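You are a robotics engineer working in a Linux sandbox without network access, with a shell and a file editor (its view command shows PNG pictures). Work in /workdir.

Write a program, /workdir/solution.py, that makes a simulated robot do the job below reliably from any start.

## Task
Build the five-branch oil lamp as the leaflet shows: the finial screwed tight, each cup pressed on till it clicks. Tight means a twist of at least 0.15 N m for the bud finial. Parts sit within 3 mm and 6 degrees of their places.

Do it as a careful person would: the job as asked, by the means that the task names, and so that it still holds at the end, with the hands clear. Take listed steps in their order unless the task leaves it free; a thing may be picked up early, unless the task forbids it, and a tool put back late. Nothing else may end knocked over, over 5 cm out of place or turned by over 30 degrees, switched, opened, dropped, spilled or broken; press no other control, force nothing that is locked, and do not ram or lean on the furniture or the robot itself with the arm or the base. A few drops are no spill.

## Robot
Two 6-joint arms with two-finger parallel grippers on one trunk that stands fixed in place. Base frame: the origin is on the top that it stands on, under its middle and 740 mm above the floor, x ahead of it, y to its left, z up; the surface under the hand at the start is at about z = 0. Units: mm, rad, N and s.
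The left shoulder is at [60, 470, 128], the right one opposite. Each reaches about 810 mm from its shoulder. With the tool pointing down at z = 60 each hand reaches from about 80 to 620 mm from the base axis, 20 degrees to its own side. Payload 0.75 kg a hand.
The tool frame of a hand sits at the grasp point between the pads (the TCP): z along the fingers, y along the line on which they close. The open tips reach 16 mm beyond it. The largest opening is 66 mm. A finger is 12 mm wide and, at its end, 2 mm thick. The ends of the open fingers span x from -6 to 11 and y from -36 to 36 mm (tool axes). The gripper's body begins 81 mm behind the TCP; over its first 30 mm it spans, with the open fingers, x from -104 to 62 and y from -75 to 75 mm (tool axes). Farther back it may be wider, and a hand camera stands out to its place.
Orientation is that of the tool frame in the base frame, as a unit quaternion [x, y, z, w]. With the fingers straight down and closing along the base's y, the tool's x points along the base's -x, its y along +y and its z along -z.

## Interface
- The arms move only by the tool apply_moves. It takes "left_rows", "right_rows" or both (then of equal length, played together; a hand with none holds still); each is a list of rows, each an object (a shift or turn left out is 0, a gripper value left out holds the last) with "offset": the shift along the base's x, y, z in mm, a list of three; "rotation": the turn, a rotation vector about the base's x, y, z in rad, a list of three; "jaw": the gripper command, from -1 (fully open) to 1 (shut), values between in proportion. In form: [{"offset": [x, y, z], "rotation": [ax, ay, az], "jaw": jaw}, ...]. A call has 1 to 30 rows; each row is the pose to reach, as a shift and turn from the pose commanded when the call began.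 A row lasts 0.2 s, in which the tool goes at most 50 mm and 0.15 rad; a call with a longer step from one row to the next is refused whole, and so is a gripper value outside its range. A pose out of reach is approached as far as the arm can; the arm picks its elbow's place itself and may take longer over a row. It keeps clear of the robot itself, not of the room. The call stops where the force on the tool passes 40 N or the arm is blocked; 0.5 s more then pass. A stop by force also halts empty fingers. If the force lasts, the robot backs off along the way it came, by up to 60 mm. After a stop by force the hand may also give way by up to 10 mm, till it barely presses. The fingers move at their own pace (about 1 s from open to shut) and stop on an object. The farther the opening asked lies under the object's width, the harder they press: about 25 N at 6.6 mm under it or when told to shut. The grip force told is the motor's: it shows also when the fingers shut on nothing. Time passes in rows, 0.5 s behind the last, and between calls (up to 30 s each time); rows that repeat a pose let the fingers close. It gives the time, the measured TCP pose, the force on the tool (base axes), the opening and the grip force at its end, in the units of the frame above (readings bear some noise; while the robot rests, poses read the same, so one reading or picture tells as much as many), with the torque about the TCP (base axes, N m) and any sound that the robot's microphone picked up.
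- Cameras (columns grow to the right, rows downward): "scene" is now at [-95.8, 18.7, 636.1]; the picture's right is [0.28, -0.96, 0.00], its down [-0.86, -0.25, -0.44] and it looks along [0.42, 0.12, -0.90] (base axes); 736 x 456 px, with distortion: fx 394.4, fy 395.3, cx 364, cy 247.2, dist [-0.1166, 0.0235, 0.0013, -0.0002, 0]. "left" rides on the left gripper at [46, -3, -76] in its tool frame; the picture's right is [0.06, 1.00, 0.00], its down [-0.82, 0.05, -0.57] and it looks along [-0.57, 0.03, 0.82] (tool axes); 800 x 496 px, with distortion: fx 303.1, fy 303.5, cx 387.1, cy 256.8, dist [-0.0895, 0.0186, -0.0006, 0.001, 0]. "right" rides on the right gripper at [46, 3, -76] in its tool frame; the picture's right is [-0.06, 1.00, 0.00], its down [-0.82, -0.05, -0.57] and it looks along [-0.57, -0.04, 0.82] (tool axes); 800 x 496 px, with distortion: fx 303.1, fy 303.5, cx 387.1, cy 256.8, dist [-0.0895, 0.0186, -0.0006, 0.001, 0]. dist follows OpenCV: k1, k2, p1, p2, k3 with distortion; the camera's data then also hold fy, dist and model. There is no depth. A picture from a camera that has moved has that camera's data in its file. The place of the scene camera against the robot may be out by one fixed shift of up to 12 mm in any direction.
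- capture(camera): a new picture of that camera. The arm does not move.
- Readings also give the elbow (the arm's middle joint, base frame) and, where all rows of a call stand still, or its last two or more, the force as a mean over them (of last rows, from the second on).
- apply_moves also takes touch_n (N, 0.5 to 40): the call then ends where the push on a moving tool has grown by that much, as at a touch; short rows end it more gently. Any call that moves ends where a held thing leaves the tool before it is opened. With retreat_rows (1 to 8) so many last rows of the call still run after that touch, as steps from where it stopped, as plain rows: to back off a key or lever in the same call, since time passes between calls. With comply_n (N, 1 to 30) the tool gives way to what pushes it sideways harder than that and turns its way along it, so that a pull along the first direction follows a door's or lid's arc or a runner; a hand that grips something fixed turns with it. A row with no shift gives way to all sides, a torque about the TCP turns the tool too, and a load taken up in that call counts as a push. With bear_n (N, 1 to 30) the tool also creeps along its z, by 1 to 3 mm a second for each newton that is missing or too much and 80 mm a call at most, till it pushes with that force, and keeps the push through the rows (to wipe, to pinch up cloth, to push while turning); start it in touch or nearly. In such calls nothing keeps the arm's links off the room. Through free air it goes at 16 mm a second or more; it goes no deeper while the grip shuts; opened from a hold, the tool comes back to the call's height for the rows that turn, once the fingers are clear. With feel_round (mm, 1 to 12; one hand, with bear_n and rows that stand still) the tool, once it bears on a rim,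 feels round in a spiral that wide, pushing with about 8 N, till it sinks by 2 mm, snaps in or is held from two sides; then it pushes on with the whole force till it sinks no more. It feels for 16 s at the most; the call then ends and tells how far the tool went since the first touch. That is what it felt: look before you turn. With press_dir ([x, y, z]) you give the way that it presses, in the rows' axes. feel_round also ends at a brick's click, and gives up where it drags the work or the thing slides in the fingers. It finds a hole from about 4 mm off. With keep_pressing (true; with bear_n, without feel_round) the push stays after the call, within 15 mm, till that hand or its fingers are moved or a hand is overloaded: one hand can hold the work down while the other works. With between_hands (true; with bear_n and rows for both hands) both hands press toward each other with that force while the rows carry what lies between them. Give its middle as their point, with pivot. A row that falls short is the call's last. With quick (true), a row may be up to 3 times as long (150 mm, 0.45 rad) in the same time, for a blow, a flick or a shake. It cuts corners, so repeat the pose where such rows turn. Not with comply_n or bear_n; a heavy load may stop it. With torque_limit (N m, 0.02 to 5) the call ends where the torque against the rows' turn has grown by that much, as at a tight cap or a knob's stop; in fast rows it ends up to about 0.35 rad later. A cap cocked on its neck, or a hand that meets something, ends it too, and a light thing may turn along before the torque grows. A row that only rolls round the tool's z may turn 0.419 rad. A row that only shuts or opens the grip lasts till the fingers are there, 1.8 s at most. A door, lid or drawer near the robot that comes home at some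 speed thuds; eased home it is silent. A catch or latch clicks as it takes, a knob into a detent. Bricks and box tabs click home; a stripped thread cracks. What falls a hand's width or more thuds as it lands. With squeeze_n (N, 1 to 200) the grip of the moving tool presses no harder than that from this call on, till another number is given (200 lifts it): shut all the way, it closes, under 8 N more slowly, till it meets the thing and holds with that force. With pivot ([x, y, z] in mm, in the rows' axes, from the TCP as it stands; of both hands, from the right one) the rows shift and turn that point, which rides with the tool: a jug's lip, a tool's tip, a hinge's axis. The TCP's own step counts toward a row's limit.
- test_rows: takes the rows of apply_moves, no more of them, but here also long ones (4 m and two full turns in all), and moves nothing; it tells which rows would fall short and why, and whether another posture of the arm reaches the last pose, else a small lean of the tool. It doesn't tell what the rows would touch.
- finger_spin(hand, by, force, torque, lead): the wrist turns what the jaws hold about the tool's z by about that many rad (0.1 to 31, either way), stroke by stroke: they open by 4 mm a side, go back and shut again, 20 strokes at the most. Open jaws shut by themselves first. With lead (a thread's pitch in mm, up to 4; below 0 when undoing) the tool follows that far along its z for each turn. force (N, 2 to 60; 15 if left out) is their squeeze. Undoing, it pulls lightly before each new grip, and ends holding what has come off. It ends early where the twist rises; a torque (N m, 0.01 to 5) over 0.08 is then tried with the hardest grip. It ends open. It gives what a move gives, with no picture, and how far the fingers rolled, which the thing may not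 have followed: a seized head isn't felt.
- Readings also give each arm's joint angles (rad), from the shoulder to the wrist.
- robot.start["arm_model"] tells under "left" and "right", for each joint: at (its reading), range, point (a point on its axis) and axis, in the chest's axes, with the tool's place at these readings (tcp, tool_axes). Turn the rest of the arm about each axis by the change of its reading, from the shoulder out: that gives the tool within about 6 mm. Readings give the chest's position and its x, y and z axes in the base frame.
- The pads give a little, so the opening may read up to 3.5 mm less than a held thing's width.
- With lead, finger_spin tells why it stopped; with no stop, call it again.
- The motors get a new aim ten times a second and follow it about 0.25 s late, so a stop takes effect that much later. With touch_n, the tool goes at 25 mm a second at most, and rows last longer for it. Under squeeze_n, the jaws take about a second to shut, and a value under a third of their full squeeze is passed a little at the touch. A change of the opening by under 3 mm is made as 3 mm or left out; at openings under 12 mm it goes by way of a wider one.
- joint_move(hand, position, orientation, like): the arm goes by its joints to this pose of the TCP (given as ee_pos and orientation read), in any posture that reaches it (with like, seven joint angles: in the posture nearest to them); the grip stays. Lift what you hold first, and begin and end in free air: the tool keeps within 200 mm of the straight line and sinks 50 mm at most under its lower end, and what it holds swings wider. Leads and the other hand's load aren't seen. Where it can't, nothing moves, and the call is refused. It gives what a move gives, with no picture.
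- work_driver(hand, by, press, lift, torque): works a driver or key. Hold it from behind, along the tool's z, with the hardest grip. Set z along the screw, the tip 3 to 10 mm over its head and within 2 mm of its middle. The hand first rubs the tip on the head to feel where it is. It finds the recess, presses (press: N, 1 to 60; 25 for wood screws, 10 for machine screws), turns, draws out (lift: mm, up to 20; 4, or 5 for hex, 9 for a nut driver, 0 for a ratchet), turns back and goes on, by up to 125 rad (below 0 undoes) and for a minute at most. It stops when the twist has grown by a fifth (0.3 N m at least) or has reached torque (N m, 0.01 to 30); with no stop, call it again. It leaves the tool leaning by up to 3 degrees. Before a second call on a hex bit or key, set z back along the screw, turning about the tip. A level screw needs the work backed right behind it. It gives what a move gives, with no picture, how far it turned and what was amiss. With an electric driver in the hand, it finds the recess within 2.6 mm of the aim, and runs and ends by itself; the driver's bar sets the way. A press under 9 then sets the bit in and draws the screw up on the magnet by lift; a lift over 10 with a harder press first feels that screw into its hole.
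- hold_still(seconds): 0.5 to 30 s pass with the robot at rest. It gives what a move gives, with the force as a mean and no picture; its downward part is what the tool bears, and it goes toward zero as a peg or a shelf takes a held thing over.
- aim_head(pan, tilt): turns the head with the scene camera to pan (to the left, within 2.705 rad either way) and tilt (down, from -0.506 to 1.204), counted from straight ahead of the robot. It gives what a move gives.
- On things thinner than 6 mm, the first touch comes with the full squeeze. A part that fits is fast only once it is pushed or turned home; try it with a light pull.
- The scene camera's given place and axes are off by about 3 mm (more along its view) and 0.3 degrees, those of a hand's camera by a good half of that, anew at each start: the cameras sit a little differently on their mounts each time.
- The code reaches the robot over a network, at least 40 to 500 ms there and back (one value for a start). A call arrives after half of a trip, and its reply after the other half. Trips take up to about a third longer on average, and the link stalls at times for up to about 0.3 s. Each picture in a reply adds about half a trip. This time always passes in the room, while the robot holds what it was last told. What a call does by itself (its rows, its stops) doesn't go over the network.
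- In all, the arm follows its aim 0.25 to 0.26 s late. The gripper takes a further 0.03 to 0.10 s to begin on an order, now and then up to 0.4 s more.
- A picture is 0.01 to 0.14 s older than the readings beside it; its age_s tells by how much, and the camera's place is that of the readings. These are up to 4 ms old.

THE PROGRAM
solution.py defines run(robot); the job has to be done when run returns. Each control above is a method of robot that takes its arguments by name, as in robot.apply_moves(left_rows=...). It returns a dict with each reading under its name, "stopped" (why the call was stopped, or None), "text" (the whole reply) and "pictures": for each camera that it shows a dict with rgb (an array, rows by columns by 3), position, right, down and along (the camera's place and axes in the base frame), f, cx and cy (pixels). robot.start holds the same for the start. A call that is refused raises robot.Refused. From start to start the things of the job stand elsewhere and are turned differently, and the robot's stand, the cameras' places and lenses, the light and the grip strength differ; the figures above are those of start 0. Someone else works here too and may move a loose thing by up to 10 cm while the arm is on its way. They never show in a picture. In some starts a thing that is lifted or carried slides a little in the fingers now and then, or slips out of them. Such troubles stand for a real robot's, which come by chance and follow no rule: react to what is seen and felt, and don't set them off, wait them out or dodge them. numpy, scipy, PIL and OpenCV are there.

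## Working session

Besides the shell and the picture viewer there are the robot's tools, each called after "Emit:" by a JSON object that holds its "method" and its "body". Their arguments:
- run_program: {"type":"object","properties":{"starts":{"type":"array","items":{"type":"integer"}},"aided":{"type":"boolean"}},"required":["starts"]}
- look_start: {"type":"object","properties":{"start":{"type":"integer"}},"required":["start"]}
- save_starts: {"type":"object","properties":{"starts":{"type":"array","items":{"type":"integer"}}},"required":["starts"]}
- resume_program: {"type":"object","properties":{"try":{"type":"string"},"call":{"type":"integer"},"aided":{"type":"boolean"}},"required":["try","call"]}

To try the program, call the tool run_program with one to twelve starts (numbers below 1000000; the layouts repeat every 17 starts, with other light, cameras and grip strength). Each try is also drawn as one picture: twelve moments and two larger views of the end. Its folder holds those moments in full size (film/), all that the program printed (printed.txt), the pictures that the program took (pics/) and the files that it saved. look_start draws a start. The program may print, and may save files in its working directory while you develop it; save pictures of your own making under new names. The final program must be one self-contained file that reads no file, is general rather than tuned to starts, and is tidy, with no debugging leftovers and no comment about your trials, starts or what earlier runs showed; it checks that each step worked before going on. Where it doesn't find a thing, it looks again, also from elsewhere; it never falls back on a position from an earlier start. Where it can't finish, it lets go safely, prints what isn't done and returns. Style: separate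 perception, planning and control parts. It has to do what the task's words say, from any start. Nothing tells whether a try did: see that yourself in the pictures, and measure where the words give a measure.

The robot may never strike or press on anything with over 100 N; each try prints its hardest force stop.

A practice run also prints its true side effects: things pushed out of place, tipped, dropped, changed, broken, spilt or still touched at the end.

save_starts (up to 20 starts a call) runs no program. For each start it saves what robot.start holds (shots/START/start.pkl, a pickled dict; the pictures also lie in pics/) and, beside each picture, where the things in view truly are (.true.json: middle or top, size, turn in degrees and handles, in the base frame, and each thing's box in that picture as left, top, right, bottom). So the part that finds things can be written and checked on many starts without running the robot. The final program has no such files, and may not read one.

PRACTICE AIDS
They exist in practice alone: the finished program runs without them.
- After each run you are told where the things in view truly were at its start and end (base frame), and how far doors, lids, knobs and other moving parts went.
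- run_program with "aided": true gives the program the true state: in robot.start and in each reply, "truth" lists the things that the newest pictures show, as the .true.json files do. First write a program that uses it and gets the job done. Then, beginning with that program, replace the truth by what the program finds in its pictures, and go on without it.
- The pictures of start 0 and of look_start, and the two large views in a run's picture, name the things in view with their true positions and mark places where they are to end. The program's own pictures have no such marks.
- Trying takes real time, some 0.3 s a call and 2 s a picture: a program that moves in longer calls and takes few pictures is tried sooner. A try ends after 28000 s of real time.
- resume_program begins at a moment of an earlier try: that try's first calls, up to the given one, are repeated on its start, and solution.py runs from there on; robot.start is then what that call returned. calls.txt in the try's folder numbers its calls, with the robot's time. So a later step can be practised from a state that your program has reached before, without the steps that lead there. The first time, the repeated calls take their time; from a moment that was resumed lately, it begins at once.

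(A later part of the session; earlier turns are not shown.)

```bash
cd /workdir; cat src/55_bench.py src/60_grips.py src/70_control.py
```

```text
# ======================================================================================
# Perception, part 3: keeping track of the things on the table, and of the arms' errors
# ======================================================================================


class Bench:
    """What is known of the table: leaflet and board, the loose parts, and the lamp as far as it is built."""

    LEAST_SUPPORT, GOOD_SUPPORT = 0.42, 0.55
    LEAST_OUTLINE = 22  # pieces that must be in sight before a picture can tell that a thing is gone

    def __init__(self, arms=()):
        self.arms = arms
        self.mast = Body(MAST, np.eye(4))
        self.fixtures = [self.mast] + [Body(ARM_BASE, shift(x, y)) for x, y, _ in SHOULDERS.values()]
        self.leaflet = self.board = None
        self.loose, self.lamp = [], []
        self.unfastened = {}  # mounted parts that are not yet tight or home, and the tries spent on them
        self.lamp_lost, self.witnesses = False, []
        self.sides = (-620.0, 620.0)  # between these the table is taken to be free of walls

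    @property
    def foot(self):
        return self.lamp[0]

    def bodies(self):
        return self.fixtures + [body for body in (self.leaflet, self.board) if body] + self.loose + self.lamp

    def mounted(self, shape):
        return [body for body in self.lamp if body.shape is shape]

    def lying(self, shape):
        return [body for body in self.loose if body.shape is shape]

    @staticmethod
    def kit_without(bodies):
        shapes = list(KIT)
        for body in bodies:
            shapes.remove(body.shape)
        return shapes

    def missing(self):
        carried = [arm.held for arm in self.arms if arm.held]
        return self.kit_without(self.loose + carried + (self.lamp[1:] if self.lamp_lost else self.lamp))

    def next_shape(self):
        return next(iter(self.kit_without(self.lamp)), None)

    def mount(self, part):
        self.lamp.append(part)
        if part.shape in (FINIAL, CUP):
            self.unfastened[part] = 0

    def free_seats(self, shape):
        bearer, poses = SEATS[shape]
        seats = [Frame(pose, body) for body in self.mounted(bearer) for pose in poses]
        return [seat for seat in seats
                if all(norm(seat.world[:3, 3] - body.world[:3, 3]) > 12 for body in self.mounted(shape))]

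    def gone(self, view, bodies):
        """Whether the picture shows that the bodies, which move with the first one, are not in their place."""
        fit = Fit([view], bodies, [resting_doubt(bodies[0], 1.5, 0.02)], self.bodies()).refine()
        support = fit.support()
        fit.undo()
        return fit.length() > self.LEAST_OUTLINE and support < self.LEAST_SUPPORT

    def review(self, view):
        """Forgets what the picture shows to be gone, and looks in it for what is missing."""
        self.leaflet = self.leaflet or Scan(view).leaflet()
        if not self.board or self.gone(view, [self.board]):
            self.board = Scan(view).board()
        self.loose = [body for body in self.loose if not self.gone(view, [body])]
        self.lamp_lost = bool(self.lamp) and (self.lamp_lost or self.gone(view, self.lamp))
        for picture in [view] + self.witnesses:
            self.find_missing(picture, [view])

    def lose(self, part, view):
        """Forgets where a part was, since a close picture doesn't show it there; that picture helps to find it."""
        self.loose = [body for body in self.loose if body is not part]
        self.lamp_lost |= part in self.lamp
        self.witnesses = [view]

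    def find_missing(self, view, witnesses):
        if self.missing():
            known = [body for body in self.bodies() if not (self.lamp_lost and body in self.lamp)]
            for body in Scan(view).parts(self.missing(), known, witnesses + self.witnesses):
                self.add(body)

    def add(self, body):
        self.sides = min(self.sides[0], body.middle[1] - 250), max(self.sides[1], body.middle[1] + 250)
        if body.shape is not FOOT:
            self.loose.append(body)
        elif self.lamp:
            self.foot.pose = shift(*body.pose[:3, 3] - self.foot.pose[:3, 3]) @ self.foot.pose
            self.lamp_lost = False
        else:
            self.lamp.append(body)

    def find_on_lamp(self, shape, views):
        """Looks for a missing part on its free seats; a branch or cup that sits askew counts as loose."""
        for seat in self.free_seats(shape) if shape in SEATS else ():
            part = Body(shape, shift(z=2), seat)
            fit = Fit(views, [part], [part.doubt([1, 1, 4], [0.08, 0.08, 0.03])], self.bodies()).solve()
            if shape in self.missing() and fit.support() > self.GOOD_SUPPORT:
                if shape in (BRANCH, CUP) and (norm(part.pose[:3, 3]) > 3 or lean(part.pose) > 0.1):
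                    part.attach(None)
                    self.loose.append(part)
                else:
                    self.mount(part)

    def locate(self, part, views):
        """Measures a part that lies about where it is known to; tells whether it is there."""
        fit = Fit(views, [part], [resting_doubt(part, 3, 0.05)], self.bodies()).solve()
        if part.shape in (HUB, FINIAL) and len(views) == 1:
            spin_to_fit(part, views, self.bodies())
        doubts = [part.doubt(1, 0.01, shift(*part.middle))] + [view.doubt(0.5, 0.001) for view in views[:-1]]
        if Fit(views, [part], doubts, self.bodies()).refine().support(view=views[-1]) > self.LEAST_SUPPORT:
            return True
        fit.undo()
        return False

    def locate_held(self, part, view):
        """Measures how a part sits between the fingers, where it may have slid; tells whether it is there."""
        pads, outcomes = part.parent.world @ shift(*PAD), []
        for slide, swivel, handicap in ((0.7, 0.02, 0), (3, 0.1, 0.04), (6, 0.25, 0.08)):
            doubt = part.doubt([slide, 0.4, slide], [0.1 * swivel + 0.01, swivel, 0.1 * swivel + 0.01], pads)
            fit = Fit([view], [part], [doubt], self.lamp).solve()
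            outcomes.append((fit.support() - handicap, part.pose))
            fit.undo()
        support, part.pose = max(outcomes, key=lambda outcome: outcome[0])
        return support > self.LEAST_SUPPORT

    def track(self, part, view):
        """Follows, from one picture to the next, how a held part swivels and where the lamp stands to it."""
        Fit([view], self.lamp, [self.foot.doubt([0.7, 0.7, 0.3], 0)], [part]).refine([(2, 1.2, 1)])
        poses = [shift(*PAD) @ turn(y=angle) @ shift(*-PAD) @ part.pose for angle in (0, 0.025, -0.025, 0.05, -0.05)]
        play = 0.15, [0.01, 0.02, 0.01], part.parent.world @ shift(*PAD)
        if settle(part, poses, play, [view], self.lamp, reaches=(2, 1.2, 1)) < self.GOOD_SUPPORT:
            self.locate_held(part, view)

    def locate_lamp(self, views, piece, unrest=0.15):
        """Measures the lamp, and above all one piece of it; tells whether the lamp is there.

        Unrest is how far the cameras' places may be off against each other.
        """
        doubts = [self.foot.doubt([3, 3, 1], 0)] + [hub.doubt(0, [0, 0, 0.06]) for hub in self.mounted(HUB)]
        coarse = Fit(views, self.lamp, doubts).solve()
        if piece.shape is HUB and not self.mounted(BRANCH):
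            spin_to_fit(piece, views, self.lamp)
        for branch in self.mounted(BRANCH):
            if branch in piece.chain():
                riders = [body for body in self.lamp if branch in body.chain()]
                settle(branch, DROOPS, PLAY[BRANCH], views, self.lamp, riders)
        doubts = [self.foot.doubt(1, 0)] + [view.doubt(unrest, 0) for view in views[:-1]]
        doubts += [body.doubt(*PLAY[body.shape]) for body in self.lamp[1:] if body.shape in (HUB, BRANCH) or body is piece]
        fine = Fit(views, self.lamp, doubts).refine()
        if fine.support() > self.LEAST_SUPPORT:
            return True
        fine.undo()
        coarse.undo()
        return False

    def confirm(self, part, views):
        """Whether a mounted part shows within its tolerances; if not, it counts as missing from now on."""
        fit = Fit(views, [part], [part.doubt(*PLAY[part.shape])], self.bodies()).refine()
        unseen = fit.length() > self.LEAST_OUTLINE and fit.support() < self.LEAST_SUPPORT
        if unseen or norm(part.pose[:3, 3]) > MOST_SHIFT or lean(part.pose) > MOST_LEAN:
            self.lamp.remove(part)
            self.unfastened.pop(part, None)
        return part in self.lamp


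class Survey:
    """Finds the arms' errors and the scene camera's place from pictures that show the same things."""

    CAUTION = 50  # how much less than its information a picture is trusted when the next one is searched

    def __init__(self, bench, overview):
        self.bench, self.overview = bench, overview
        self.shots, self.spreads = {}, {}

    @property
    def views(self):
        return [view for shots in self.shots.values() for view, _ in shots]

    def landmarks(self):
        return self.bench.loose + self.bench.lamp + [self.bench.board] * bool(self.bench.board)

    @staticmethod
    def doubt(linkage, shots, spread):
        """How the views move with the arm's errors; each column of the spread is one way to be off."""
        return {view: np.transpose([to_twist(inverse(view.pose) @ linkage.corrected(0.01 * way).camera(joints)) / 0.01
                                    for way in spread.T]) for view, joints in shots}

    def correct(self, arm, change):
        arm.linkage = arm.linkage.corrected(change)
        for view, joints in self.shots[arm]:
            view.pose = arm.linkage.camera(joints)

    def add(self, arm, view):
        self.shots.setdefault(arm, []).append((view, arm.joints))
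        spread = self.spreads.get(arm, np.diag(Linkage.USUAL_ERRORS))
        doubts = [self.doubt(arm.linkage, self.shots[arm][-1:], spread)]
        self.correct(arm, spread @ Fit([view], self.landmarks(), doubts, self.bench.bodies()).solve().state)
        self.adjust()

    def adjust(self):
        """Fits all pictures, things and errors at once."""
        usual, landmarks = Linkage.USUAL_ERRORS, self.landmarks()
        doubts = [self.doubt(arm.linkage, shots, np.diag(usual)) for arm, shots in self.shots.items()]
        doubts += [self.overview.doubt(8, 0.006)] + [resting_doubt(body, 15, 0.1) for body in landmarks]
        fit = Fit([self.overview] + self.views, landmarks, doubts, self.bench.bodies())
        blocks = {arm: slice(k * len(usual), (k + 1) * len(usual)) for k, arm in enumerate(self.shots)}
        for arm, block in blocks.items():
            fit.expected[block] = -arm.linkage.errors / usual
        fit.refine([(3, 2, 1.2)])
        covariance = np.linalg.inv(fit.information / self.CAUTION + np.eye(len(fit.state)))
        for arm, block in blocks.items():
            self.correct(arm, usual * fit.state[block])
            self.spreads[arm] = usual[:, None] * np.linalg.cholesky(covariance[block, block])
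        return fit

    def finish(self):
        """Tells the parts and their poses apart anew, now with the closer pictures as witnesses."""
        self.bench.loose, views = [], [self.overview] + self.views
        for view in views:
            if self.bench.missing():
                self.bench.find_missing(view, views)
                fit = self.adjust()
                self.bench.loose = [body for body in self.bench.loose if fit.support(body) > Bench.GOOD_SUPPORT]
# ======================================================================================
# Planning, part 1: the ways to hold each part
# ======================================================================================

APPROACH = 70.0  # how far before a part the open hand stops to look at it


class Grip:
    """The tool's pose in a part's frame, and the price of using it to carry and to mount the part."""

    def __init__(self, pose, width, price=0.0, mounting=np.inf, play=22.0, approach=APPROACH):
        self.pose, self.width, self.price, self.mounting = pose, width, price, mounting
        self.opening, self.approach = min(width + play, OPEN), approach

    def suits(self, shape):
        """Whether the fingers, open and shut, stay out of the rest of the part."""
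        return all(Body(finger, self.pose @ shift(y=side * opening / 2)).distance(shape.points).min() > -0.8
                   for side, finger in FINGERS.items() for opening in (self.width, self.opening))


def pinch(place, pitch):
    """The tool over a place, closing along its y, with the fingers leaning toward its x."""
    return place @ turn(y=np.pi - pitch) @ shift(*-PAD)


def round_grips(height, width, steepest, flattest, spins=(0.0,)):
    return [Grip(pinch(shift(z=height) @ turn(z=spin), pitch), width, 0.3 * abs(pitch - 0.3),
                 abs(pitch - 0.45) if steepest <= pitch <= flattest else np.inf)
            for pitch in (-0.75, -0.5, -0.25, 0, 0.15, 0.3, 0.45, 0.6, 0.75, 0.9) for spin in spins]


def branch_grips():
    """By the flat sides; by the dish, to turn it upright; and by the edges, while it lies on a side."""
    grips = []
    for facing, flip in ((1, np.eye(4)), (-1, turn(z=np.pi))):
        for x, z in ((16, 10.8), (22, 14.5), (28, 16), (34, 15)):
            for outward in (-0.9, -0.7, -0.5, -0.25, 0, 0.2, 0.4, 0.5, 0.6, 0.7):
                clears_bowl = outward >= 0.4 and x + 60 * outward > 50
                grips.append(Grip(pinch(shift(x, 0, z) @ flip, -facing * outward), 10, 0.01 * abs(x - 28),
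                                  0.03 * (x - 16) if clears_bowl else np.inf, play=18))
        for pitch in np.linspace(-0.9, 0.9, 13):
            grips.append(Grip(pinch(shift(PIN_X, 0, 26) @ turn(z=np.pi / 2) @ flip, pitch), 22, 2.0, play=16))
        for x, z, slope, width in ((0, -1.5, 0, 23), (14, 9.5, -0.66, 10), (28, 16.2, 0, 10), (41, 10.8, 0.58, 10)):
            for side in (-1, 1):
                flank = shift(x, 0, z) @ turn(y=slope) @ turn(x=side * np.pi / 2) @ shift(z=3) @ flip
                grips += [Grip(pinch(flank, pitch), width, 1 + abs(pitch) + 0.04 * abs(x - 33), play=11)
                          for pitch in (-0.4, 0, 0.4)]
    return [grip for grip in grips if grip.suits(BRANCH)]


ON_FINIAL = shift(z=29) @ turn(z=np.pi / 8) @ turn(y=np.pi)
GRIPS = {
    FOOT: [Grip(pinch(shift(z=38), pitch), 36, abs(pitch - 0.9)) for pitch in (-0.75, 0.8, 0.9, 1.0)],
    BULB: round_grips(22, 36, 0, 0.9),
    HUB: round_grips(26, 24, 0, 0.9, evenly(6, HUB.period)),
    BANDED: round_grips(36, 23, 0, 0.9),
    BOWL: round_grips(16, 56, 0, 0.9),
    FINIAL: round_grips(22, 24, 1, 0, [np.pi / 8]) + [Grip(ON_FINIAL, 24, mounting=0)],
    BRANCH: branch_grips(),
    CUP: round_grips(19, 42, 0, 0.75)}
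FASTENING = {
    FINIAL: [Grip(ON_FINIAL, 24, play=16, approach=16)],
    CUP: [Grip(pinch(shift(z=17), pitch) @ shift(z=-6), 0, 2 * abs(pitch), play=0)
          for pitch in (-0.2, 0, 0.15, 0.3, 0.45)]}


def spins(shape):
    """The turns about its axis that leave a shape as it is."""
    return np.array([turn(z=angle) for angle in evenly(round(2 * np.pi / shape.period) if shape.period else 24)])
# ======================================================================================
# Control, part 1: driving one soft arm
# ======================================================================================


class Setback(Exception):
    """A step did not go as meant; it may be tried again after a fresh look."""


class Arm:
    """Keeps track of one arm and leads it so that the tool, not just the command, arrives."""

    ROW_SHIFT, ROW_TURN, MOST_ROWS = 40.0, 0.135, 30
    BREAKAWAY = 0.0008  # the joint motion that is worth taking up the whole of a joint's friction for
    THINNEST = 4.0  # fingers that shut farther than this are empty
    SMOOTH_JOINTS = [0, 2, 4]  # the others stick too much for small steps

    def __init__(self, robot, name):
        self.robot, self.name = robot, name
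        self.linkage = self.nominal = Linkage(SHOULDERS[name])
        self.hand, self.held = Frame(np.eye(4)), None
        self.tare = 0.0  # the lift that friction and load feign in free air
        self.drive = np.zeros(6)  # the way that each joint was last driven, from -1 to 1
        self.shut = self.clicked = False
        self.read(robot.start)
        self.aim = self.joints + self.sag(self.joints)
        self.linkage = Linkage(SHOULDERS[name], inverse(self.pose) @ camera_pose(robot.start["pictures"][name]))
        self.parking = self.nominal.posture(0, 250, 290)

    @property
    def pose(self):
        return self.hand.pose

    @property
    def parked(self):
        return abs(self.joints - self.parking).max() < 0.1

    @property
    def squeezing(self):
        return self.shut and self.opening > self.THINNEST

    @property
    def lag(self):
        """How far each joint's command lies beyond what merely bears the arm's weight."""
        return self.aim - self.sag(self.joints) - self.joints

    @property
    def load(self):
        return WEIGHTS[self.held.shape] if self.held else 0.0

    @property
    def lift(self):
        """The upward force that the shoulder's torque tells of; the other joints' friction stays out of it."""
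        wrist = apply(self.pose, -Linkage.HAND * UP) - self.linkage.shoulder
        return self.force[2] - wrist[2] * (self.force[:2] @ wrist[:2]) / (wrist[:2] @ wrist[:2])

    @property
    def pressure(self):
        return self.lift - self.tare

    def load_bodies(self):
        return [Body(self.held.shape, self.held.world)] if self.held else []

    def sag(self, joints):
        shoulder, elbow = self.linkage.levers(joints)
        return 1e-5 * np.array([0, 1000 - (7.6 + 0.55 * self.load) * shoulder, -(2.4 + 0.25 * self.load) * elbow, 0, 0, 0])

    def friction(self, joints):
        """The lag that each joint can be trusted to bear without moving."""
        return 0.00085 * np.array([2.3, 2.5 + 0.04 * self.linkage.levers(joints)[0], 7, 1.5, 3.8, 1.5])

    def excess(self):
        """The part of the lag that friction does not account for."""
        friction = self.friction(self.joints)
        return self.lag - np.clip(self.lag, -friction, friction)

    def locate(self, measured_pose):
        self.joints = self.nominal.joints(measured_pose)
        self.hand.pose = self.linkage.pose(self.joints)

    def read(self, reply):
        position, orientation, self.opening, force, torque = (
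            reply[f"{self.name}_{key}"] for key in ("ee_pos", "orientation", "opening", "wrist_force", "wrist_torque"))
        self.force, self.torque = np.array(force, float), np.array(torque, float)
        heard = " ".join(line for line in reply["text"].splitlines() if line.startswith("heard"))
        self.clicked |= "snap" in heard or "click" in heard
        self.locate(from_twist([*position, *Rotation.from_quat(orientation).as_rotvec()]))

    def look(self):
        picture = self.robot.capture(camera=self.name)["pictures"][self.name]
        self.locate(camera_pose(picture) @ inverse(self.linkage.mount))
        view = View(picture, self.linkage.camera(self.joints))
        view.screens = arm_bodies(self.linkage, self.joints, self.opening)[3:]
        for finger in view.screens:
            finger.attach(view)
        return view

    def send(self, aims, opening=None):
        """Commands the joint angles one after the other, splitting steps that are too long for one row."""
        rows = [self.aim]
        for aim in aims:
            step = difference(self.nominal.pose(aim), self.nominal.pose(rows[-1]))
            count = int(max(norm(step[:3]) / 47, norm(step[3:]) / 0.144)) + 1
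            rows.extend(np.linspace(rows[-1], aim, count + 1)[1:])
        for first in range(1, len(rows), self.MOST_ROWS):
            self.play(rows[first:first + self.MOST_ROWS], opening)

    def play(self, aims, opening):
        begin = self.nominal.pose(self.aim)
        steps = [difference(self.nominal.pose(aim), begin).tolist() for aim in aims]
        rows = [{"offset": step[:3], "rotation": step[3:]} for step in steps]
        if opening is not None:
            rows[0]["jaw"] = float(np.clip(1 - 2 * opening / OPEN, -1, 1))
            self.shut = opening == 0
        reply = self.robot.apply_moves(**{f"{self.name}_rows": rows})
        self.read(reply)
        self.aim = self.joints if reply["stopped"] else aims[-1]
        if self.held and not self.squeezing:
            name, self.held = self.held.shape.name, None
            raise Setback(f"the {name} slipped out of the fingers")
        if reply["stopped"]:
            raise Setback(reply["stopped"])

    def anchor(self):
        """Commands the present aim outright; rows only add steps to it, and a stop leaves it unknown."""
        pose = self.nominal.pose(self.aim)
        with suppress(self.robot.Refused):
            self.read(self.robot.joint_move(hand=self.name, position=pose[:3, 3].tolist(),
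                                            orientation=Rotation.from_matrix(pose[:3, :3]).as_quat().tolist()))

    def follow(self, path, opening=None):
        """Leads the joints along the path; the command runs ahead by what sag and friction take."""
        lag, before, aims = self.lag - self.excess(), self.joints, []
        for joints in path:
            friction = self.friction(joints)
            lag = np.clip(lag + friction * (joints - before) / self.BREAKAWAY, -friction, friction)
            aims.append(joints + self.sag(joints) + lag)
            before, self.drive = joints, lag / friction
        self.send(aims, opening)
        self.tare = self.lift

    def swing(self, goal, opening=None):
        """Moves straight in joint space through free air, easing in and out."""
        probes = [self.linkage.pose(joints) for joints in np.linspace(self.joints, goal, 9)]
        steps = np.array([difference(after, before) for before, after in zip(probes, probes[1:])])
        rows = 8 * max(norm(steps[:, :3], axis=1).max() / self.ROW_SHIFT,
                       norm(steps[:, 3:], axis=1).max() / self.ROW_TURN)
        shares = np.cumsum([0.5] + [1] * int(max(rows - 0.3, 0)) + [0.6, 0.2, 0])
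        self.follow(self.joints + np.outer(shares / shares[-1], goal - self.joints), opening)
        self.aim = self.aim - self.excess()

    def glide(self, goal, pace=15.0):
        """Moves the tool on a straight line, by so many mm a row."""
        step = difference(goal, self.pose)
        if norm(step[3:]) < 0.005:
            step[3:] = 0
        count = int(max(norm(step[:3]) / pace, norm(step[3:]) / self.ROW_TURN)) + 1
        shares = np.minimum(np.arange(1, count + 2) / count, 1)
        self.follow(self.linkage.joints(np.array([displaced(self.pose, share * step) for share in shares])))

    def nudge(self, step, point=None, stir=0.0):
        """Shifts a point that rides with the tool (else the TCP) by a few mm; the tool's lean gives a little.

        With stir, the tool circles round the new place, at first so many mm off it, and twists to and fro.
        """
        local = np.zeros(3) if point is None else apply(inverse(self.pose), point)
        axes, friction = np.eye(6)[self.SMOOTH_JOINTS], self.friction(self.joints)
        rates = np.array([apply(self.linkage.pose(self.joints + 1e-4 * axis), local) - apply(self.pose, local)
                          for axis in axes]) / 1e-4
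        change = np.linalg.solve(rates @ rates.T + 100 * np.eye(3), rates @ step) @ axes
        before, self.drive = self.drive, np.clip(self.drive + change / (2 * self.BREAKAWAY), -1, 1)
        aim, circling = self.aim + change + 0.8 * friction * (self.drive - before), []
        if stir:
            swings = stir / np.array([norm(rates[0]), np.inf, np.inf, np.inf, norm(rates[2]), 50])
            phases = np.arange(12)[:, None] * np.pi / 3 + [0, 0, 0, 0, np.pi / 2, np.pi / 4]
            circling = aim + (swings + friction * (swings > 0)) * np.sin(phases) * ramp(phases, 15, 8)
            self.drive[swings > 0] = 0
        self.send([*circling, aim, aim])

    def retare(self):
        """Takes note of a reading in free air."""
        self.tare += np.clip(self.pressure, -2, 2) / 2

    def push(self, step):
        """Shifts the command, whatever the tool does: against something the push grows with it."""
        aim = self.nominal.joints(shift(*step) @ self.nominal.pose(self.aim))
        self.send([aim, aim])

    def roll(self, angle):
        count = int(abs(angle) / self.ROW_TURN) + 1
        self.send(self.aim + np.outer(np.arange(1, count + 1) / count, [0, 0, 0, 0, 0, angle]))

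    def trim(self, goal, sideways=1.2, upward=1.5):
        """Takes out what is left of the way to the goal."""
        for _ in range(6):
            miss = difference(goal, self.pose)[:3]
            if norm(miss[:2]) < sideways and abs(miss[2]) < upward:
                return
            if norm(miss) > 5:
                self.glide(goal, 5)
            else:
                self.nudge(0.8 * miss)

    def grip(self, opening):
        self.send([self.aim], opening)
```

```bash
cd /workdir; cat src/65_planning.py src/75_scout.py
```

```text
# ======================================================================================
# Planning, part 2: free ways for an arm, and how a part gets to its seat
# ======================================================================================


def arm_bodies(linkage, joints, opening):
    upper, fore, tool = linkage.frames(joints)
    return [Body(UPPER_ARM, upper), Body(FOREARM, fore), Body(PALM, tool)] + [
        Body(shape, tool @ shift(y=side * opening / 2)) for side, shape in FINGERS.items()]


def strain(linkage, joints):
    """How ill postures suit fine work; endless where the arm can't take them."""
    leeway = linkage.leeway(joints)
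    price = (2.5 * ramp(joints[..., 2], 1.25, 0.56) ** 2 + 0.5 * joints[..., 3] ** 2 + ramp(joints[..., 4], 0.7, 0.25)
             + ramp(joints[..., 1], -0.3, -0.6) + 0.1 * abs(joints[..., 5]) + ramp(leeway, 0.2, 0))
    return np.where(leeway > 0.02, price, np.inf)


class Room:
    """What one arm has to keep clear of."""

    FAR = 30.0
    ARM_SLACK = 5.0  # the arm and the hand's body keep this much farther off than the fingers

    def __init__(self, linkage, bodies, sides):
        self.linkage, self.sides = linkage, sides
        self.clouds = [body.points for body in bodies]
        self.boxes = np.array([[cloud.min(0), cloud.max(0)] for cloud in self.clouds])
        self.own_base = np.array([body.distance(linkage.shoulder) < 0 for body in bodies])

    def gap(self, body):
        shape, points = body.shape, body.points
        low, high = points.min(0), points.max(0)
        near = ((self.boxes[:, 0] < high + self.FAR) & (self.boxes[:, 1] > low - self.FAR)).all(1)
        gap = min(self.FAR, low[2] + 3, low[1] - self.sides[0], self.sides[1] - high[1])
        back = inverse(body.world)
        for k in np.flatnonzero(near & ~(self.own_base & (shape is UPPER_ARM))):
            points = apply(back, self.clouds[k])
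            points = points[((points > shape.low - self.FAR) & (points < shape.high + self.FAR)).all(1)]
            gap = shape.distance(points).min(initial=gap)
        return gap

    def clearance(self, joints, opening, held=None):
        """The least gap round the arm and what it holds (a body posed in the tool frame)."""
        bodies = arm_bodies(self.linkage, joints, opening)
        bodies += [Body(held.shape, bodies[2].pose @ held.pose)] if held else []
        return min(self.gap(body) - self.ARM_SLACK * (k < 3) for k, body in enumerate(bodies))

    def allows(self, tool, opening, held=None, margin=2.5):
        joints = self.linkage.joints(tool)
        return self.linkage.leeway(joints) > 0 and self.clearance(joints, opening, held) > margin

    def free_way(self, tool, direction, most, opening, held=None, margin=2.5):
        """How far, up to the most, the tool can go straight in a direction."""
        ways = np.linspace(0, most, int(np.ceil(most / 10)) + 1)
        for reached, way in zip(ways, ways[1:]):
            if not self.allows(shift(*way * direction) @ tool, opening, held, margin):
                return reached
        return most

    def tightness(self, shape, grip, station):
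        """The price of the lack of room for the hand to come and go at a station, open and with the part."""
        tool, held = station.pose @ grip.pose, shape and Body(shape, inverse(grip.pose))
        back = grip.approach if station.seat is None else norm(station.lead)
        least = np.inf
        for share in np.linspace(0, 1, 4):
            for pose, opening, load in ((tool @ shift(z=-share * back), grip.opening, None),
                                        (shift(*share * station.lead) @ tool, grip.width, share == 1 and held)):
                joints = self.linkage.joints(pose)
                least = min(least, self.clearance(joints, opening, load) if self.linkage.leeway(joints) > 0 else 0)
                if least < 2.5:
                    return np.inf
        return 1.5 * ramp(least, 9, 2.5)

    def swing_is_free(self, start, goal, opening, held, margin):
        """The margin is asked for in mid-swing; near an end that has less it tapers off."""
        probes = np.array([apply(self.linkage.pose(joints), PALM.points[::40]) for joints in (start, goal)])
        length = 1.2 * norm(probes[1] - probes[0], axis=1).max() + 120 * abs(goal - start)[3:].sum() + 1
        ends = 0.75 * np.array([self.clearance(joints, opening, held) for joints in (start, goal)]) - 1.5
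        way = 5.0
        while way < length:
            joints = start + (goal - start) * way / length
            needed = min(margin, ends[0] + 0.12 * way, ends[1] + 0.12 * (length - way))
            gap = self.clearance(joints, opening, held)
            if gap < needed or self.linkage.leeway(joints) < -0.15:
                return False
            way += gap - needed + 8
        return True

    def waypoints(self, joints, scattered):
        """Postures by way of which the arm might get away from this one."""
        tool = self.linkage.pose(joints)
        inward = unit((self.linkage.shoulder - tool[:3, 3]) * [1, 1, 0])
        steps = [50 * UP, 110 * UP, 180 * UP, 80 * inward + 15 * UP, 160 * inward + 30 * UP,
                 -60 * tool[:3, 2], 70 * tool[:3, 0], -70 * tool[:3, 0]]
        points = [self.linkage.joints(shift(*step) @ tool) for step in steps]
        points += [self.linkage.posture(joints[0], distance, 310, roll=joints[5]) for distance in (230, 350)]
        points += [joints + [waist, -rise, 0, 0, 0, 0] for waist, rise in ((0.3, 0), (-0.3, 0), (0, 0.2), (0, 0.4))]
        spread = np.outer(np.linspace(0.3, 1.5, scattered), [0.2, 0.15, 0.2, 0.3, 0.3, 0.3])
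        return points + list(joints + spread * np.random.default_rng(0).normal(size=spread.shape))

    def route(self, start, goal, opening, held):
        """Joint angles to swing through, one after the other, to get to the goal; None if there is no way."""
        for margin, scattered in ((18, 0), (18, 60), (10, 120)):
            points = [joints for end in (start, goal) for joints in self.waypoints(end, scattered)
                      if self.linkage.leeway(joints) > 0 and self.clearance(joints, opening, held) > margin]
            points = np.array([start, goal] + points)
            lengths, free = norm((points[:, None] - points) * [2, 2, 2, 1, 1, 1], axis=2) + 0.5, set()
            for _ in range(400):
                totals, onward = dijkstra(lengths, indices=1, return_predecessors=True)
                if np.isinf(totals[0]):
                    break
                path = [0]
                while path[-1] != 1:
                    path.append(onward[path[-1]])
                for leg in zip(path, path[1:]):
                    if leg not in free and not self.swing_is_free(*points[list(leg)], opening, held, margin):
                        lengths[leg] = lengths[leg[::-1]] = np.inf
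                        break
                    free.add(leg)
                else:
                    return points[path[1:]]
        return None


# A pose for a part, the shift from there into free air, a price, and the lamp's seat if it is one.
Station = namedtuple("Station", "pose lead price seat", defaults=(50 * UP, 0.0, None))
# An arm takes a part, regarded as turned by the spin, with a grip and brings it to a station.
Move = namedtuple("Move", "arm part spin grip station")


class Planner:
    HUB_TURNS = np.array([turn(z=yaw) for yaw in evenly(12, HUB.period)])
    BRANCH_LEAD = (24, 0, 38)

    def __init__(self, bench, arms):
        self.bench, self.arms = bench, arms
        self.grudges = Counter()  # added prices of an arm with a grip

    def room(self, arm, without=(), extra=()):
        bodies = [body for body in self.bench.bodies() if body not in without] + list(extra)
        for other in self.arms:
            bodies += arm_bodies(other.linkage, other.joints, other.opening) if other is not arm else []
        return Room(arm.linkage, bodies, self.bench.sides)

    def finished_lamp(self):
        """Bodies for the branches and cups that are yet to come; without a hub, for every way it may be turned."""
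        hubs = [hub.world for hub in self.bench.mounted(HUB)] or [
            self.bench.foot.world @ SEATS[HUB][1][0] @ turn(z=yaw) for yaw in evenly(3, HUB.period)]
        return [Body(shape, hub @ socket @ pose) for hub in hubs for socket in SOCKETS
                for shape, pose in ((BRANCH, np.eye(4)), (CUP, SEATS[CUP][1][0]))]

    def rests(self, part, keep_clear=()):
        """Stations on the table with room all round: in the part's usual rest, and lying as it does now."""
        shape = part.shape
        others = [body for body in self.bench.bodies() + self.finished_lamp() + list(keep_clear) if body is not part]
        cloud = np.concatenate([body.points[::3, :2] for body in others])
        places = np.mgrid[100:501:50, -400:401:50].reshape(2, -1).T
        gaps = [norm(cloud - place, axis=1).min() - shape.radius for place in places]
        present = min(shape.rests, key=lambda rest: norm(rest[2, :3] - part.world[2, :3]) if shape is BRANCH
                      else abs(lean(rest) - lean(part.world)))
        poses = [resting(shape, turn(z=yaw) @ rest, np.zeros(2)).pose
                 for rest in shape.rests if rest is present or rest is shape.rests[0]
                 for yaw in (evenly(12) if lean(rest) > 0.1 else evenly(3, shape.period) if shape.period else [0])]
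        return [Station(shift(*place) @ pose, price=0.6 * ramp(gap, 60, 15))
                for place, gap in zip(places, gaps) if gap > 15 for pose in poses]

    def ease(self, shape, poses):
        """For each arm and each of the poses, the least strain of holding the shape there to mount it."""
        grips = np.concatenate([spins(shape) @ grip.pose for grip in GRIPS[shape] if np.isfinite(grip.mounting)])
        tools = np.array(poses)[..., None, :, :] @ grips
        palms = tools[..., :3, 3] - 110 * tools[..., :3, 2]
        cramped = sum(4 * ramp(body.distance(palms), 130, 70) for body in (self.bench.leaflet, self.bench.mast) if body)
        return np.array([(strain(arm.linkage, arm.linkage.joints(tools)) + cramped).min(-1) for arm in self.arms])

    def socket_price(self, room, socket):
        """The price of the easiest hold in which an arm has room to plug a branch into the socket."""
        grips = [grip for grip in GRIPS[BRANCH] if np.isfinite(grip.mounting)]
        strains = strain(room.linkage, room.linkage.joints(socket @ [grip.pose for grip in grips]))
        station = Station(socket, socket[:3, :3] @ self.BRANCH_LEAD, seat=Frame(socket))
        prices = (strains[k] + room.tightness(BRANCH, grips[k], station) for k in np.argsort(strains) if strains[k] < 5)
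        return next(filter(np.isfinite, prices), np.inf)

    def hub_prices(self, stand, thorough=False):
        """For each way to turn the hub, how hard its sockets are to reach, above all from the branches' side."""
        places = np.array([body.middle for body in self.bench.lying(BRANCH)] or [stand[:3, 3]])
        far = [1.5 * np.mean(norm(places - arm.linkage.shoulder, axis=1) > 560) for arm in self.arms]
        sockets = (stand @ SEATS[HUB][1][0] @ self.HUB_TURNS)[:, None] @ SOCKETS
        prices = self.ease(BRANCH, sockets @ shift(*self.BRANCH_LEAD))
        if thorough:
            rooms = [self.room(arm, self.bench.loose + self.bench.lamp) for arm in self.arms]
            prices = np.maximum(prices, [[[self.socket_price(room, socket) for socket in five] for five in sockets]
                                         for room in rooms])
        return np.minimum((prices.T + far).min(-1), 20).sum(0)

    def goals(self, shape):
        """The stations at which a part can be mounted."""
        seats = self.bench.free_seats(shape)
        if shape is BRANCH:
            return [Station(seat.world, seat.world[:3, :3] @ self.BRANCH_LEAD, seat=seat) for seat in seats]
        if shape in (FINIAL, CUP):
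            return [Station(seat.world, (23 if shape is FINIAL else 30) * UP, seat=seat) for seat in seats]
        stand = self.bench.foot.world
        turns = zip(self.HUB_TURNS, self.hub_prices(stand, thorough=True)) if shape is HUB else [(np.eye(4), 0)]
        return [Station(stand @ shift(z=ROD_TOP - 8) @ yaw, 30 * UP, price, seats[0]) for yaw, price in turns]

    def next_move(self, part):
        """The first move of the easiest way to mount the part, or None."""
        goals = self.goals(part.shape)
        price, move = Chain(self, part, goals).easiest()
        if price > min(goal.price for goal in goals) + Chain.REGRIP + 1:
            price, move = Chain(self, part, goals, self.rests(part)).easiest()
        return move

    def move_aside(self, part, keep_clear=(), obstacles=()):
        return Chain(self, part, self.rests(part, keep_clear), obstacles=obstacles).easiest()[1]

    def is_shut_in(self, part):
        """Whether no hand could get at the part any more once the lamp has its branches."""
        near = norm((part.middle - self.bench.foot.middle)[:2]) < 170
        return near and not self.move_aside(part, obstacles=self.finished_lamp())

    def place_for_load(self, arm):
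        """A station on the table for what the arm holds, just as it holds it."""
        shape, room, grip = arm.held.shape, self.room(arm), Grip(inverse(arm.held.pose), arm.opening)
        stations = [rest._replace(pose=rest.pose @ spin) for rest in self.rests(arm.held) for spin in spins(shape)]
        prices = strain(arm.linkage, arm.linkage.joints(np.array([station.pose for station in stations]) @ grip.pose))
        prices += [station.price + norm(station.pose[:3, 3] - arm.pose[:3, 3]) / 400 for station in stations]
        return next((stations[k] for k in np.argsort(prices)[:400]
                     if np.isfinite(room.tightness(shape, grip, stations[k]))), None)

    def best_stand(self):
        """The shift of the foot, maybe none, that best brings the whole lamp within reach, and what is in its way."""
        foot, options = self.bench.foot, []
        clouds = {body: body.points[::3, :2] - foot.world[:2, 3] for body in self.bench.bodies() if body is not foot}
        for step in np.mgrid[-160:161:20, -160:161:20].reshape(2, -1).T:
            stand, track = shift(*step) @ foot.world, np.linspace(0.25 * step, step, 4)[:, None]
            price = self.ease(FINIAL, stand @ shift(z=ROD_TOP + 16)).min() + 3 * step.any() + 0.02 * norm(step)
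            blocking = [body for body, cloud in clouds.items()
                        if step.any() and norm(cloud - track, axis=2).min() < FOOT.high[0] + 10]
            if np.isfinite(price) and all(body in self.bench.loose for body in blocking):
                options.append((price + 1.5 * len(blocking), stand, step, blocking))
        for thorough in (False, True):
            options = sorted(options, key=lambda option: option[0] + self.hub_prices(option[1], thorough).min())
            options = options[:3] + options[3:24:4]
        return options[0][2:] if options else (np.zeros(2), [])

    def reach(self, part, grips, step=np.zeros(2)):
        """A move that brings a hand to a piece of the lamp and shifts it level by the step, if any; or None."""
        options = []
        for arm in self.arms:
            room = self.room(arm, [part])
            for grip in grips:
                for spin in spins(part.shape):
                    track = [Station(shift(*share * step) @ part.world @ spin, 0 * UP) for share in (0, 0.5, 1)]
                    joints = arm.linkage.joints(np.array([station.pose for station in track]) @ grip.pose)
                    price = (grip.price + self.grudges[arm, grip] + strain(arm.linkage, joints).sum()
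                             + 0.3 * abs(joints[0] - arm.joints).sum())
                    options.append((price, room, track, Move(arm, part, spin, grip, track[-1])))
        return next((move for price, room, track, move in sorted(options, key=lambda option: option[0])
                     if all(np.isfinite(room.tightness(None, move.grip, station)) for station in track)), None)


class Chain:
    """Searches for moves that bring a part from where it lies, by way of rests if need be, to a goal.

    Holds are first rated by the arm's posture alone; the room round one is checked once it is needed.
    """

    REGRIP = 3.0  # the price of setting a part down and taking it anew
    UNCHECKED = 0.5
    MOST_MOVES, MOST_CHECKS = 4, 1500

    def __init__(self, planner, part, goals, rests=(), obstacles=()):
        self.part, self.spins = part, spins(part.shape)
        self.rooms = {arm: planner.room(arm, [part], obstacles) for arm in planner.arms}
        self.holds = [(arm, grip) for arm in planner.arms for grip in GRIPS[part.shape]]
        self.stations = [Station(part.world), *goals, *rests]
        self.endings = np.float32([np.inf] + [goal.price for goal in goals] + [np.inf] * len(rests))
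        self.stays = np.float32([np.inf] * (1 + len(goals)) + [rest.price + self.REGRIP for rest in rests])
        poses = np.array([station.pose for station in self.stations])[:, None] @ self.spins
        mounts = np.array([[station.seat is not None] for station in self.stations])
        self.prices = np.stack([np.float32(self.first_prices(arm, grip, poses) + np.where(mounts, grip.mounting, 0)
                                           + planner.grudges[arm, grip]) for arm, grip in self.holds], 1)
        self.least, self.checked = self.prices.min(2), set()

    def first_prices(self, arm, grip, poses):
        tools = poses @ grip.pose
        lowest = (tools[..., 2, :3] @ PALM_CORNERS.T).min(-1) + tools[..., 2, 3]
        prices = strain(arm.linkage, arm.linkage.joints(tools)) + grip.price / 2 + self.UNCHECKED
        return np.where(lowest > Room.ARM_SLACK + 1.5, prices, np.inf)

    def cheapest(self):
        """The price of the chain that seems cheapest, and its gripping and releasing: (station, hold, spin)."""
        onward = self.endings
        for _ in range(self.MOST_MOVES - 1):
            holding = (self.least + onward[:, None]).min(0)
            onward = np.minimum(onward, (self.least + holding).min(1) + self.stays)
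        holding, station, events = (self.least + onward[:, None]).min(0), 0, []
        price = (self.least[0] + holding).min()
        while np.isfinite(price) and np.isinf(self.endings[station]):
            hold = (self.least[station] + holding).argmin()
            for station in (station, (self.least[:, hold] + onward).argmin()):
                events.append((station, hold, self.prices[station, hold].argmin()))
        return price, events

    def turned(self, station, spin):
        return self.stations[station]._replace(pose=self.stations[station].pose @ self.spins[spin])

    def easiest(self):
        """The price of the easiest chain, and its first move."""
        while len(self.checked) < self.MOST_CHECKS:
            price, events = self.cheapest()
            if not events:
                break
            if self.checked.issuperset(events):
                (_, hold, first_spin), (station, _, spin) = events[:2]
                arm, grip = self.holds[hold]
                return price, Move(arm, self.part, self.spins[first_spin], grip, self.turned(station, spin))
            for station, hold, spin in sorted(set(events) - self.checked):
                self.checked.add((station, hold, spin))
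                arm, grip = self.holds[hold]
                tightness = self.rooms[arm].tightness(self.part.shape, grip, self.turned(station, spin))
                self.prices[station, hold, spin] += tightness - self.UNCHECKED
                self.least[station, hold] = self.prices[station, hold].min()
                if np.isinf(tightness):
                    break
        return np.inf, None
# ======================================================================================
# Control, part 2: getting about and looking round
# ======================================================================================


class Scout:
    """Both arms, one at work while the other is parked, and the head."""

    # Bearing toward the other arm, distance, height, pitch, sway and roll of a hand that looks over the table.
    LOOKOUTS = ((0.95, 250, 290, -0.2, 0, 0), (0.6, 400, 260, 0, 0, -1.3), (0.15, 380, 130, 0.1, 0, -1.4),
                (0.7, 240, 140, 0.2, 0.45, 0), (0.7, 240, 140, 0.2, -0.45, 0), (0.95, 400, 260, 0, 0, 1.5),
                (1.25, 400, 250, -0.1, 0, 0.3))
    HEAD_TILT = 1.0

    def __init__(self, robot):
        self.robot = robot
        self.arms = [Arm(robot, name) for name in SHOULDERS]
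        self.bench = Bench(self.arms)
        self.planner = Planner(self.bench, self.arms)
        self.head_pan, self.head_error = None, np.eye(4)
        self.surveyed = False

    def travel(self, arm, goal, opening=None):
        route = self.planner.room(arm).route(arm.joints, goal, max(arm.opening, opening or 0), arm.held)
        if route is None:
            raise Setback("there is no free way for the arm")
        for joints in route:
            arm.swing(joints, opening)

    def park(self, arms):
        for arm in arms:
            if not arm.parked:
                self.travel(arm, arm.parking)
                arm.anchor()

    def withdraw(self, arm, way=APPROACH):
        """Draws the empty hand back from what lies at its fingers."""
        near = [body for body in self.bench.loose + self.bench.lamp if body.distance(apply(arm.pose, PAD)) < 10]
        way = self.planner.room(arm, near).free_way(arm.pose, -arm.pose[:3, 2], way, arm.opening, margin=-2)
        arm.glide(arm.pose @ shift(z=-way), 12)

    def overview(self, pan=0.0):
        if pan != self.head_pan:
            self.robot.aim_head(pan=pan, tilt=self.HEAD_TILT)
            self.head_pan = pan
        picture = self.robot.capture(camera="scene")["pictures"]["scene"]
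        view = View(picture, self.head_error @ camera_pose(picture))
        for arm in self.arms:
            view.screens += arm_bodies(arm.linkage, arm.joints, arm.opening)[1:] + arm.load_bodies()
        return view

    def lookouts(self, count=None):
        """Each arm in turn, with pictures of its camera from all over its side of the table."""
        for arm in self.arms:
            inward = -np.sign(arm.linkage.shoulder[1])
            for lookout in self.LOOKOUTS[:count]:
                joints = arm.linkage.posture(*np.multiply(lookout, [inward, 1, 1, 1, inward, inward]))
                if not arm.held and self.planner.room(arm).clearance(joints, OPEN) > 20:
                    self.travel(arm, joints, OPEN)
                    yield arm, arm.look()
            self.park([arm])

    def survey(self):
        """Raises the arms out of the way, finds all things and measures the robot's own errors by them."""
        for arm in self.arms if self.head_pan is None else ():
            arm.swing(arm.joints - [0, 0.13, 0, 0, 0, 0])
            arm.swing(arm.parking)
        self.park(self.arms)
        view = self.overview()
        given = view.pose
        self.bench.review(view)
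        survey = Survey(self.bench, view)
        for arm, shot in self.lookouts():
            survey.add(arm, shot)
        survey.finish()
        self.head_error = view.pose @ inverse(given) @ self.head_error
        self.surveyed = True

    def take_stock(self):
        self.park(self.arms)
        self.bench.review(self.overview())

    def search(self, shape):
        """Looks for a missing part: on the table, with the hands and with the head, and then on the lamp."""
        views = [self.overview()]
        for view in chain((view for _, view in self.lookouts()), map(self.overview, (0.6, -0.6))):
            views.append(view)
            self.bench.find_missing(view, views)
            if shape not in self.bench.missing():
                return
        self.bench.find_on_lamp(shape, views)
        if shape in self.bench.missing():
            raise Setback(f"a {shape.name} is nowhere to be seen")

    def check_lamp(self):
        """Looks the lamp over from three sides; tells whether every branch and cup is still in its place."""
        views = [self.overview()] + [view for _, view in self.lookouts(2)]
        if not self.bench.locate_lamp(views, self.bench.foot, unrest=1.0):
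            raise Setback("the lamp is not where it was")
        return all(self.bench.confirm(part, views) for part in self.bench.mounted(CUP))
```

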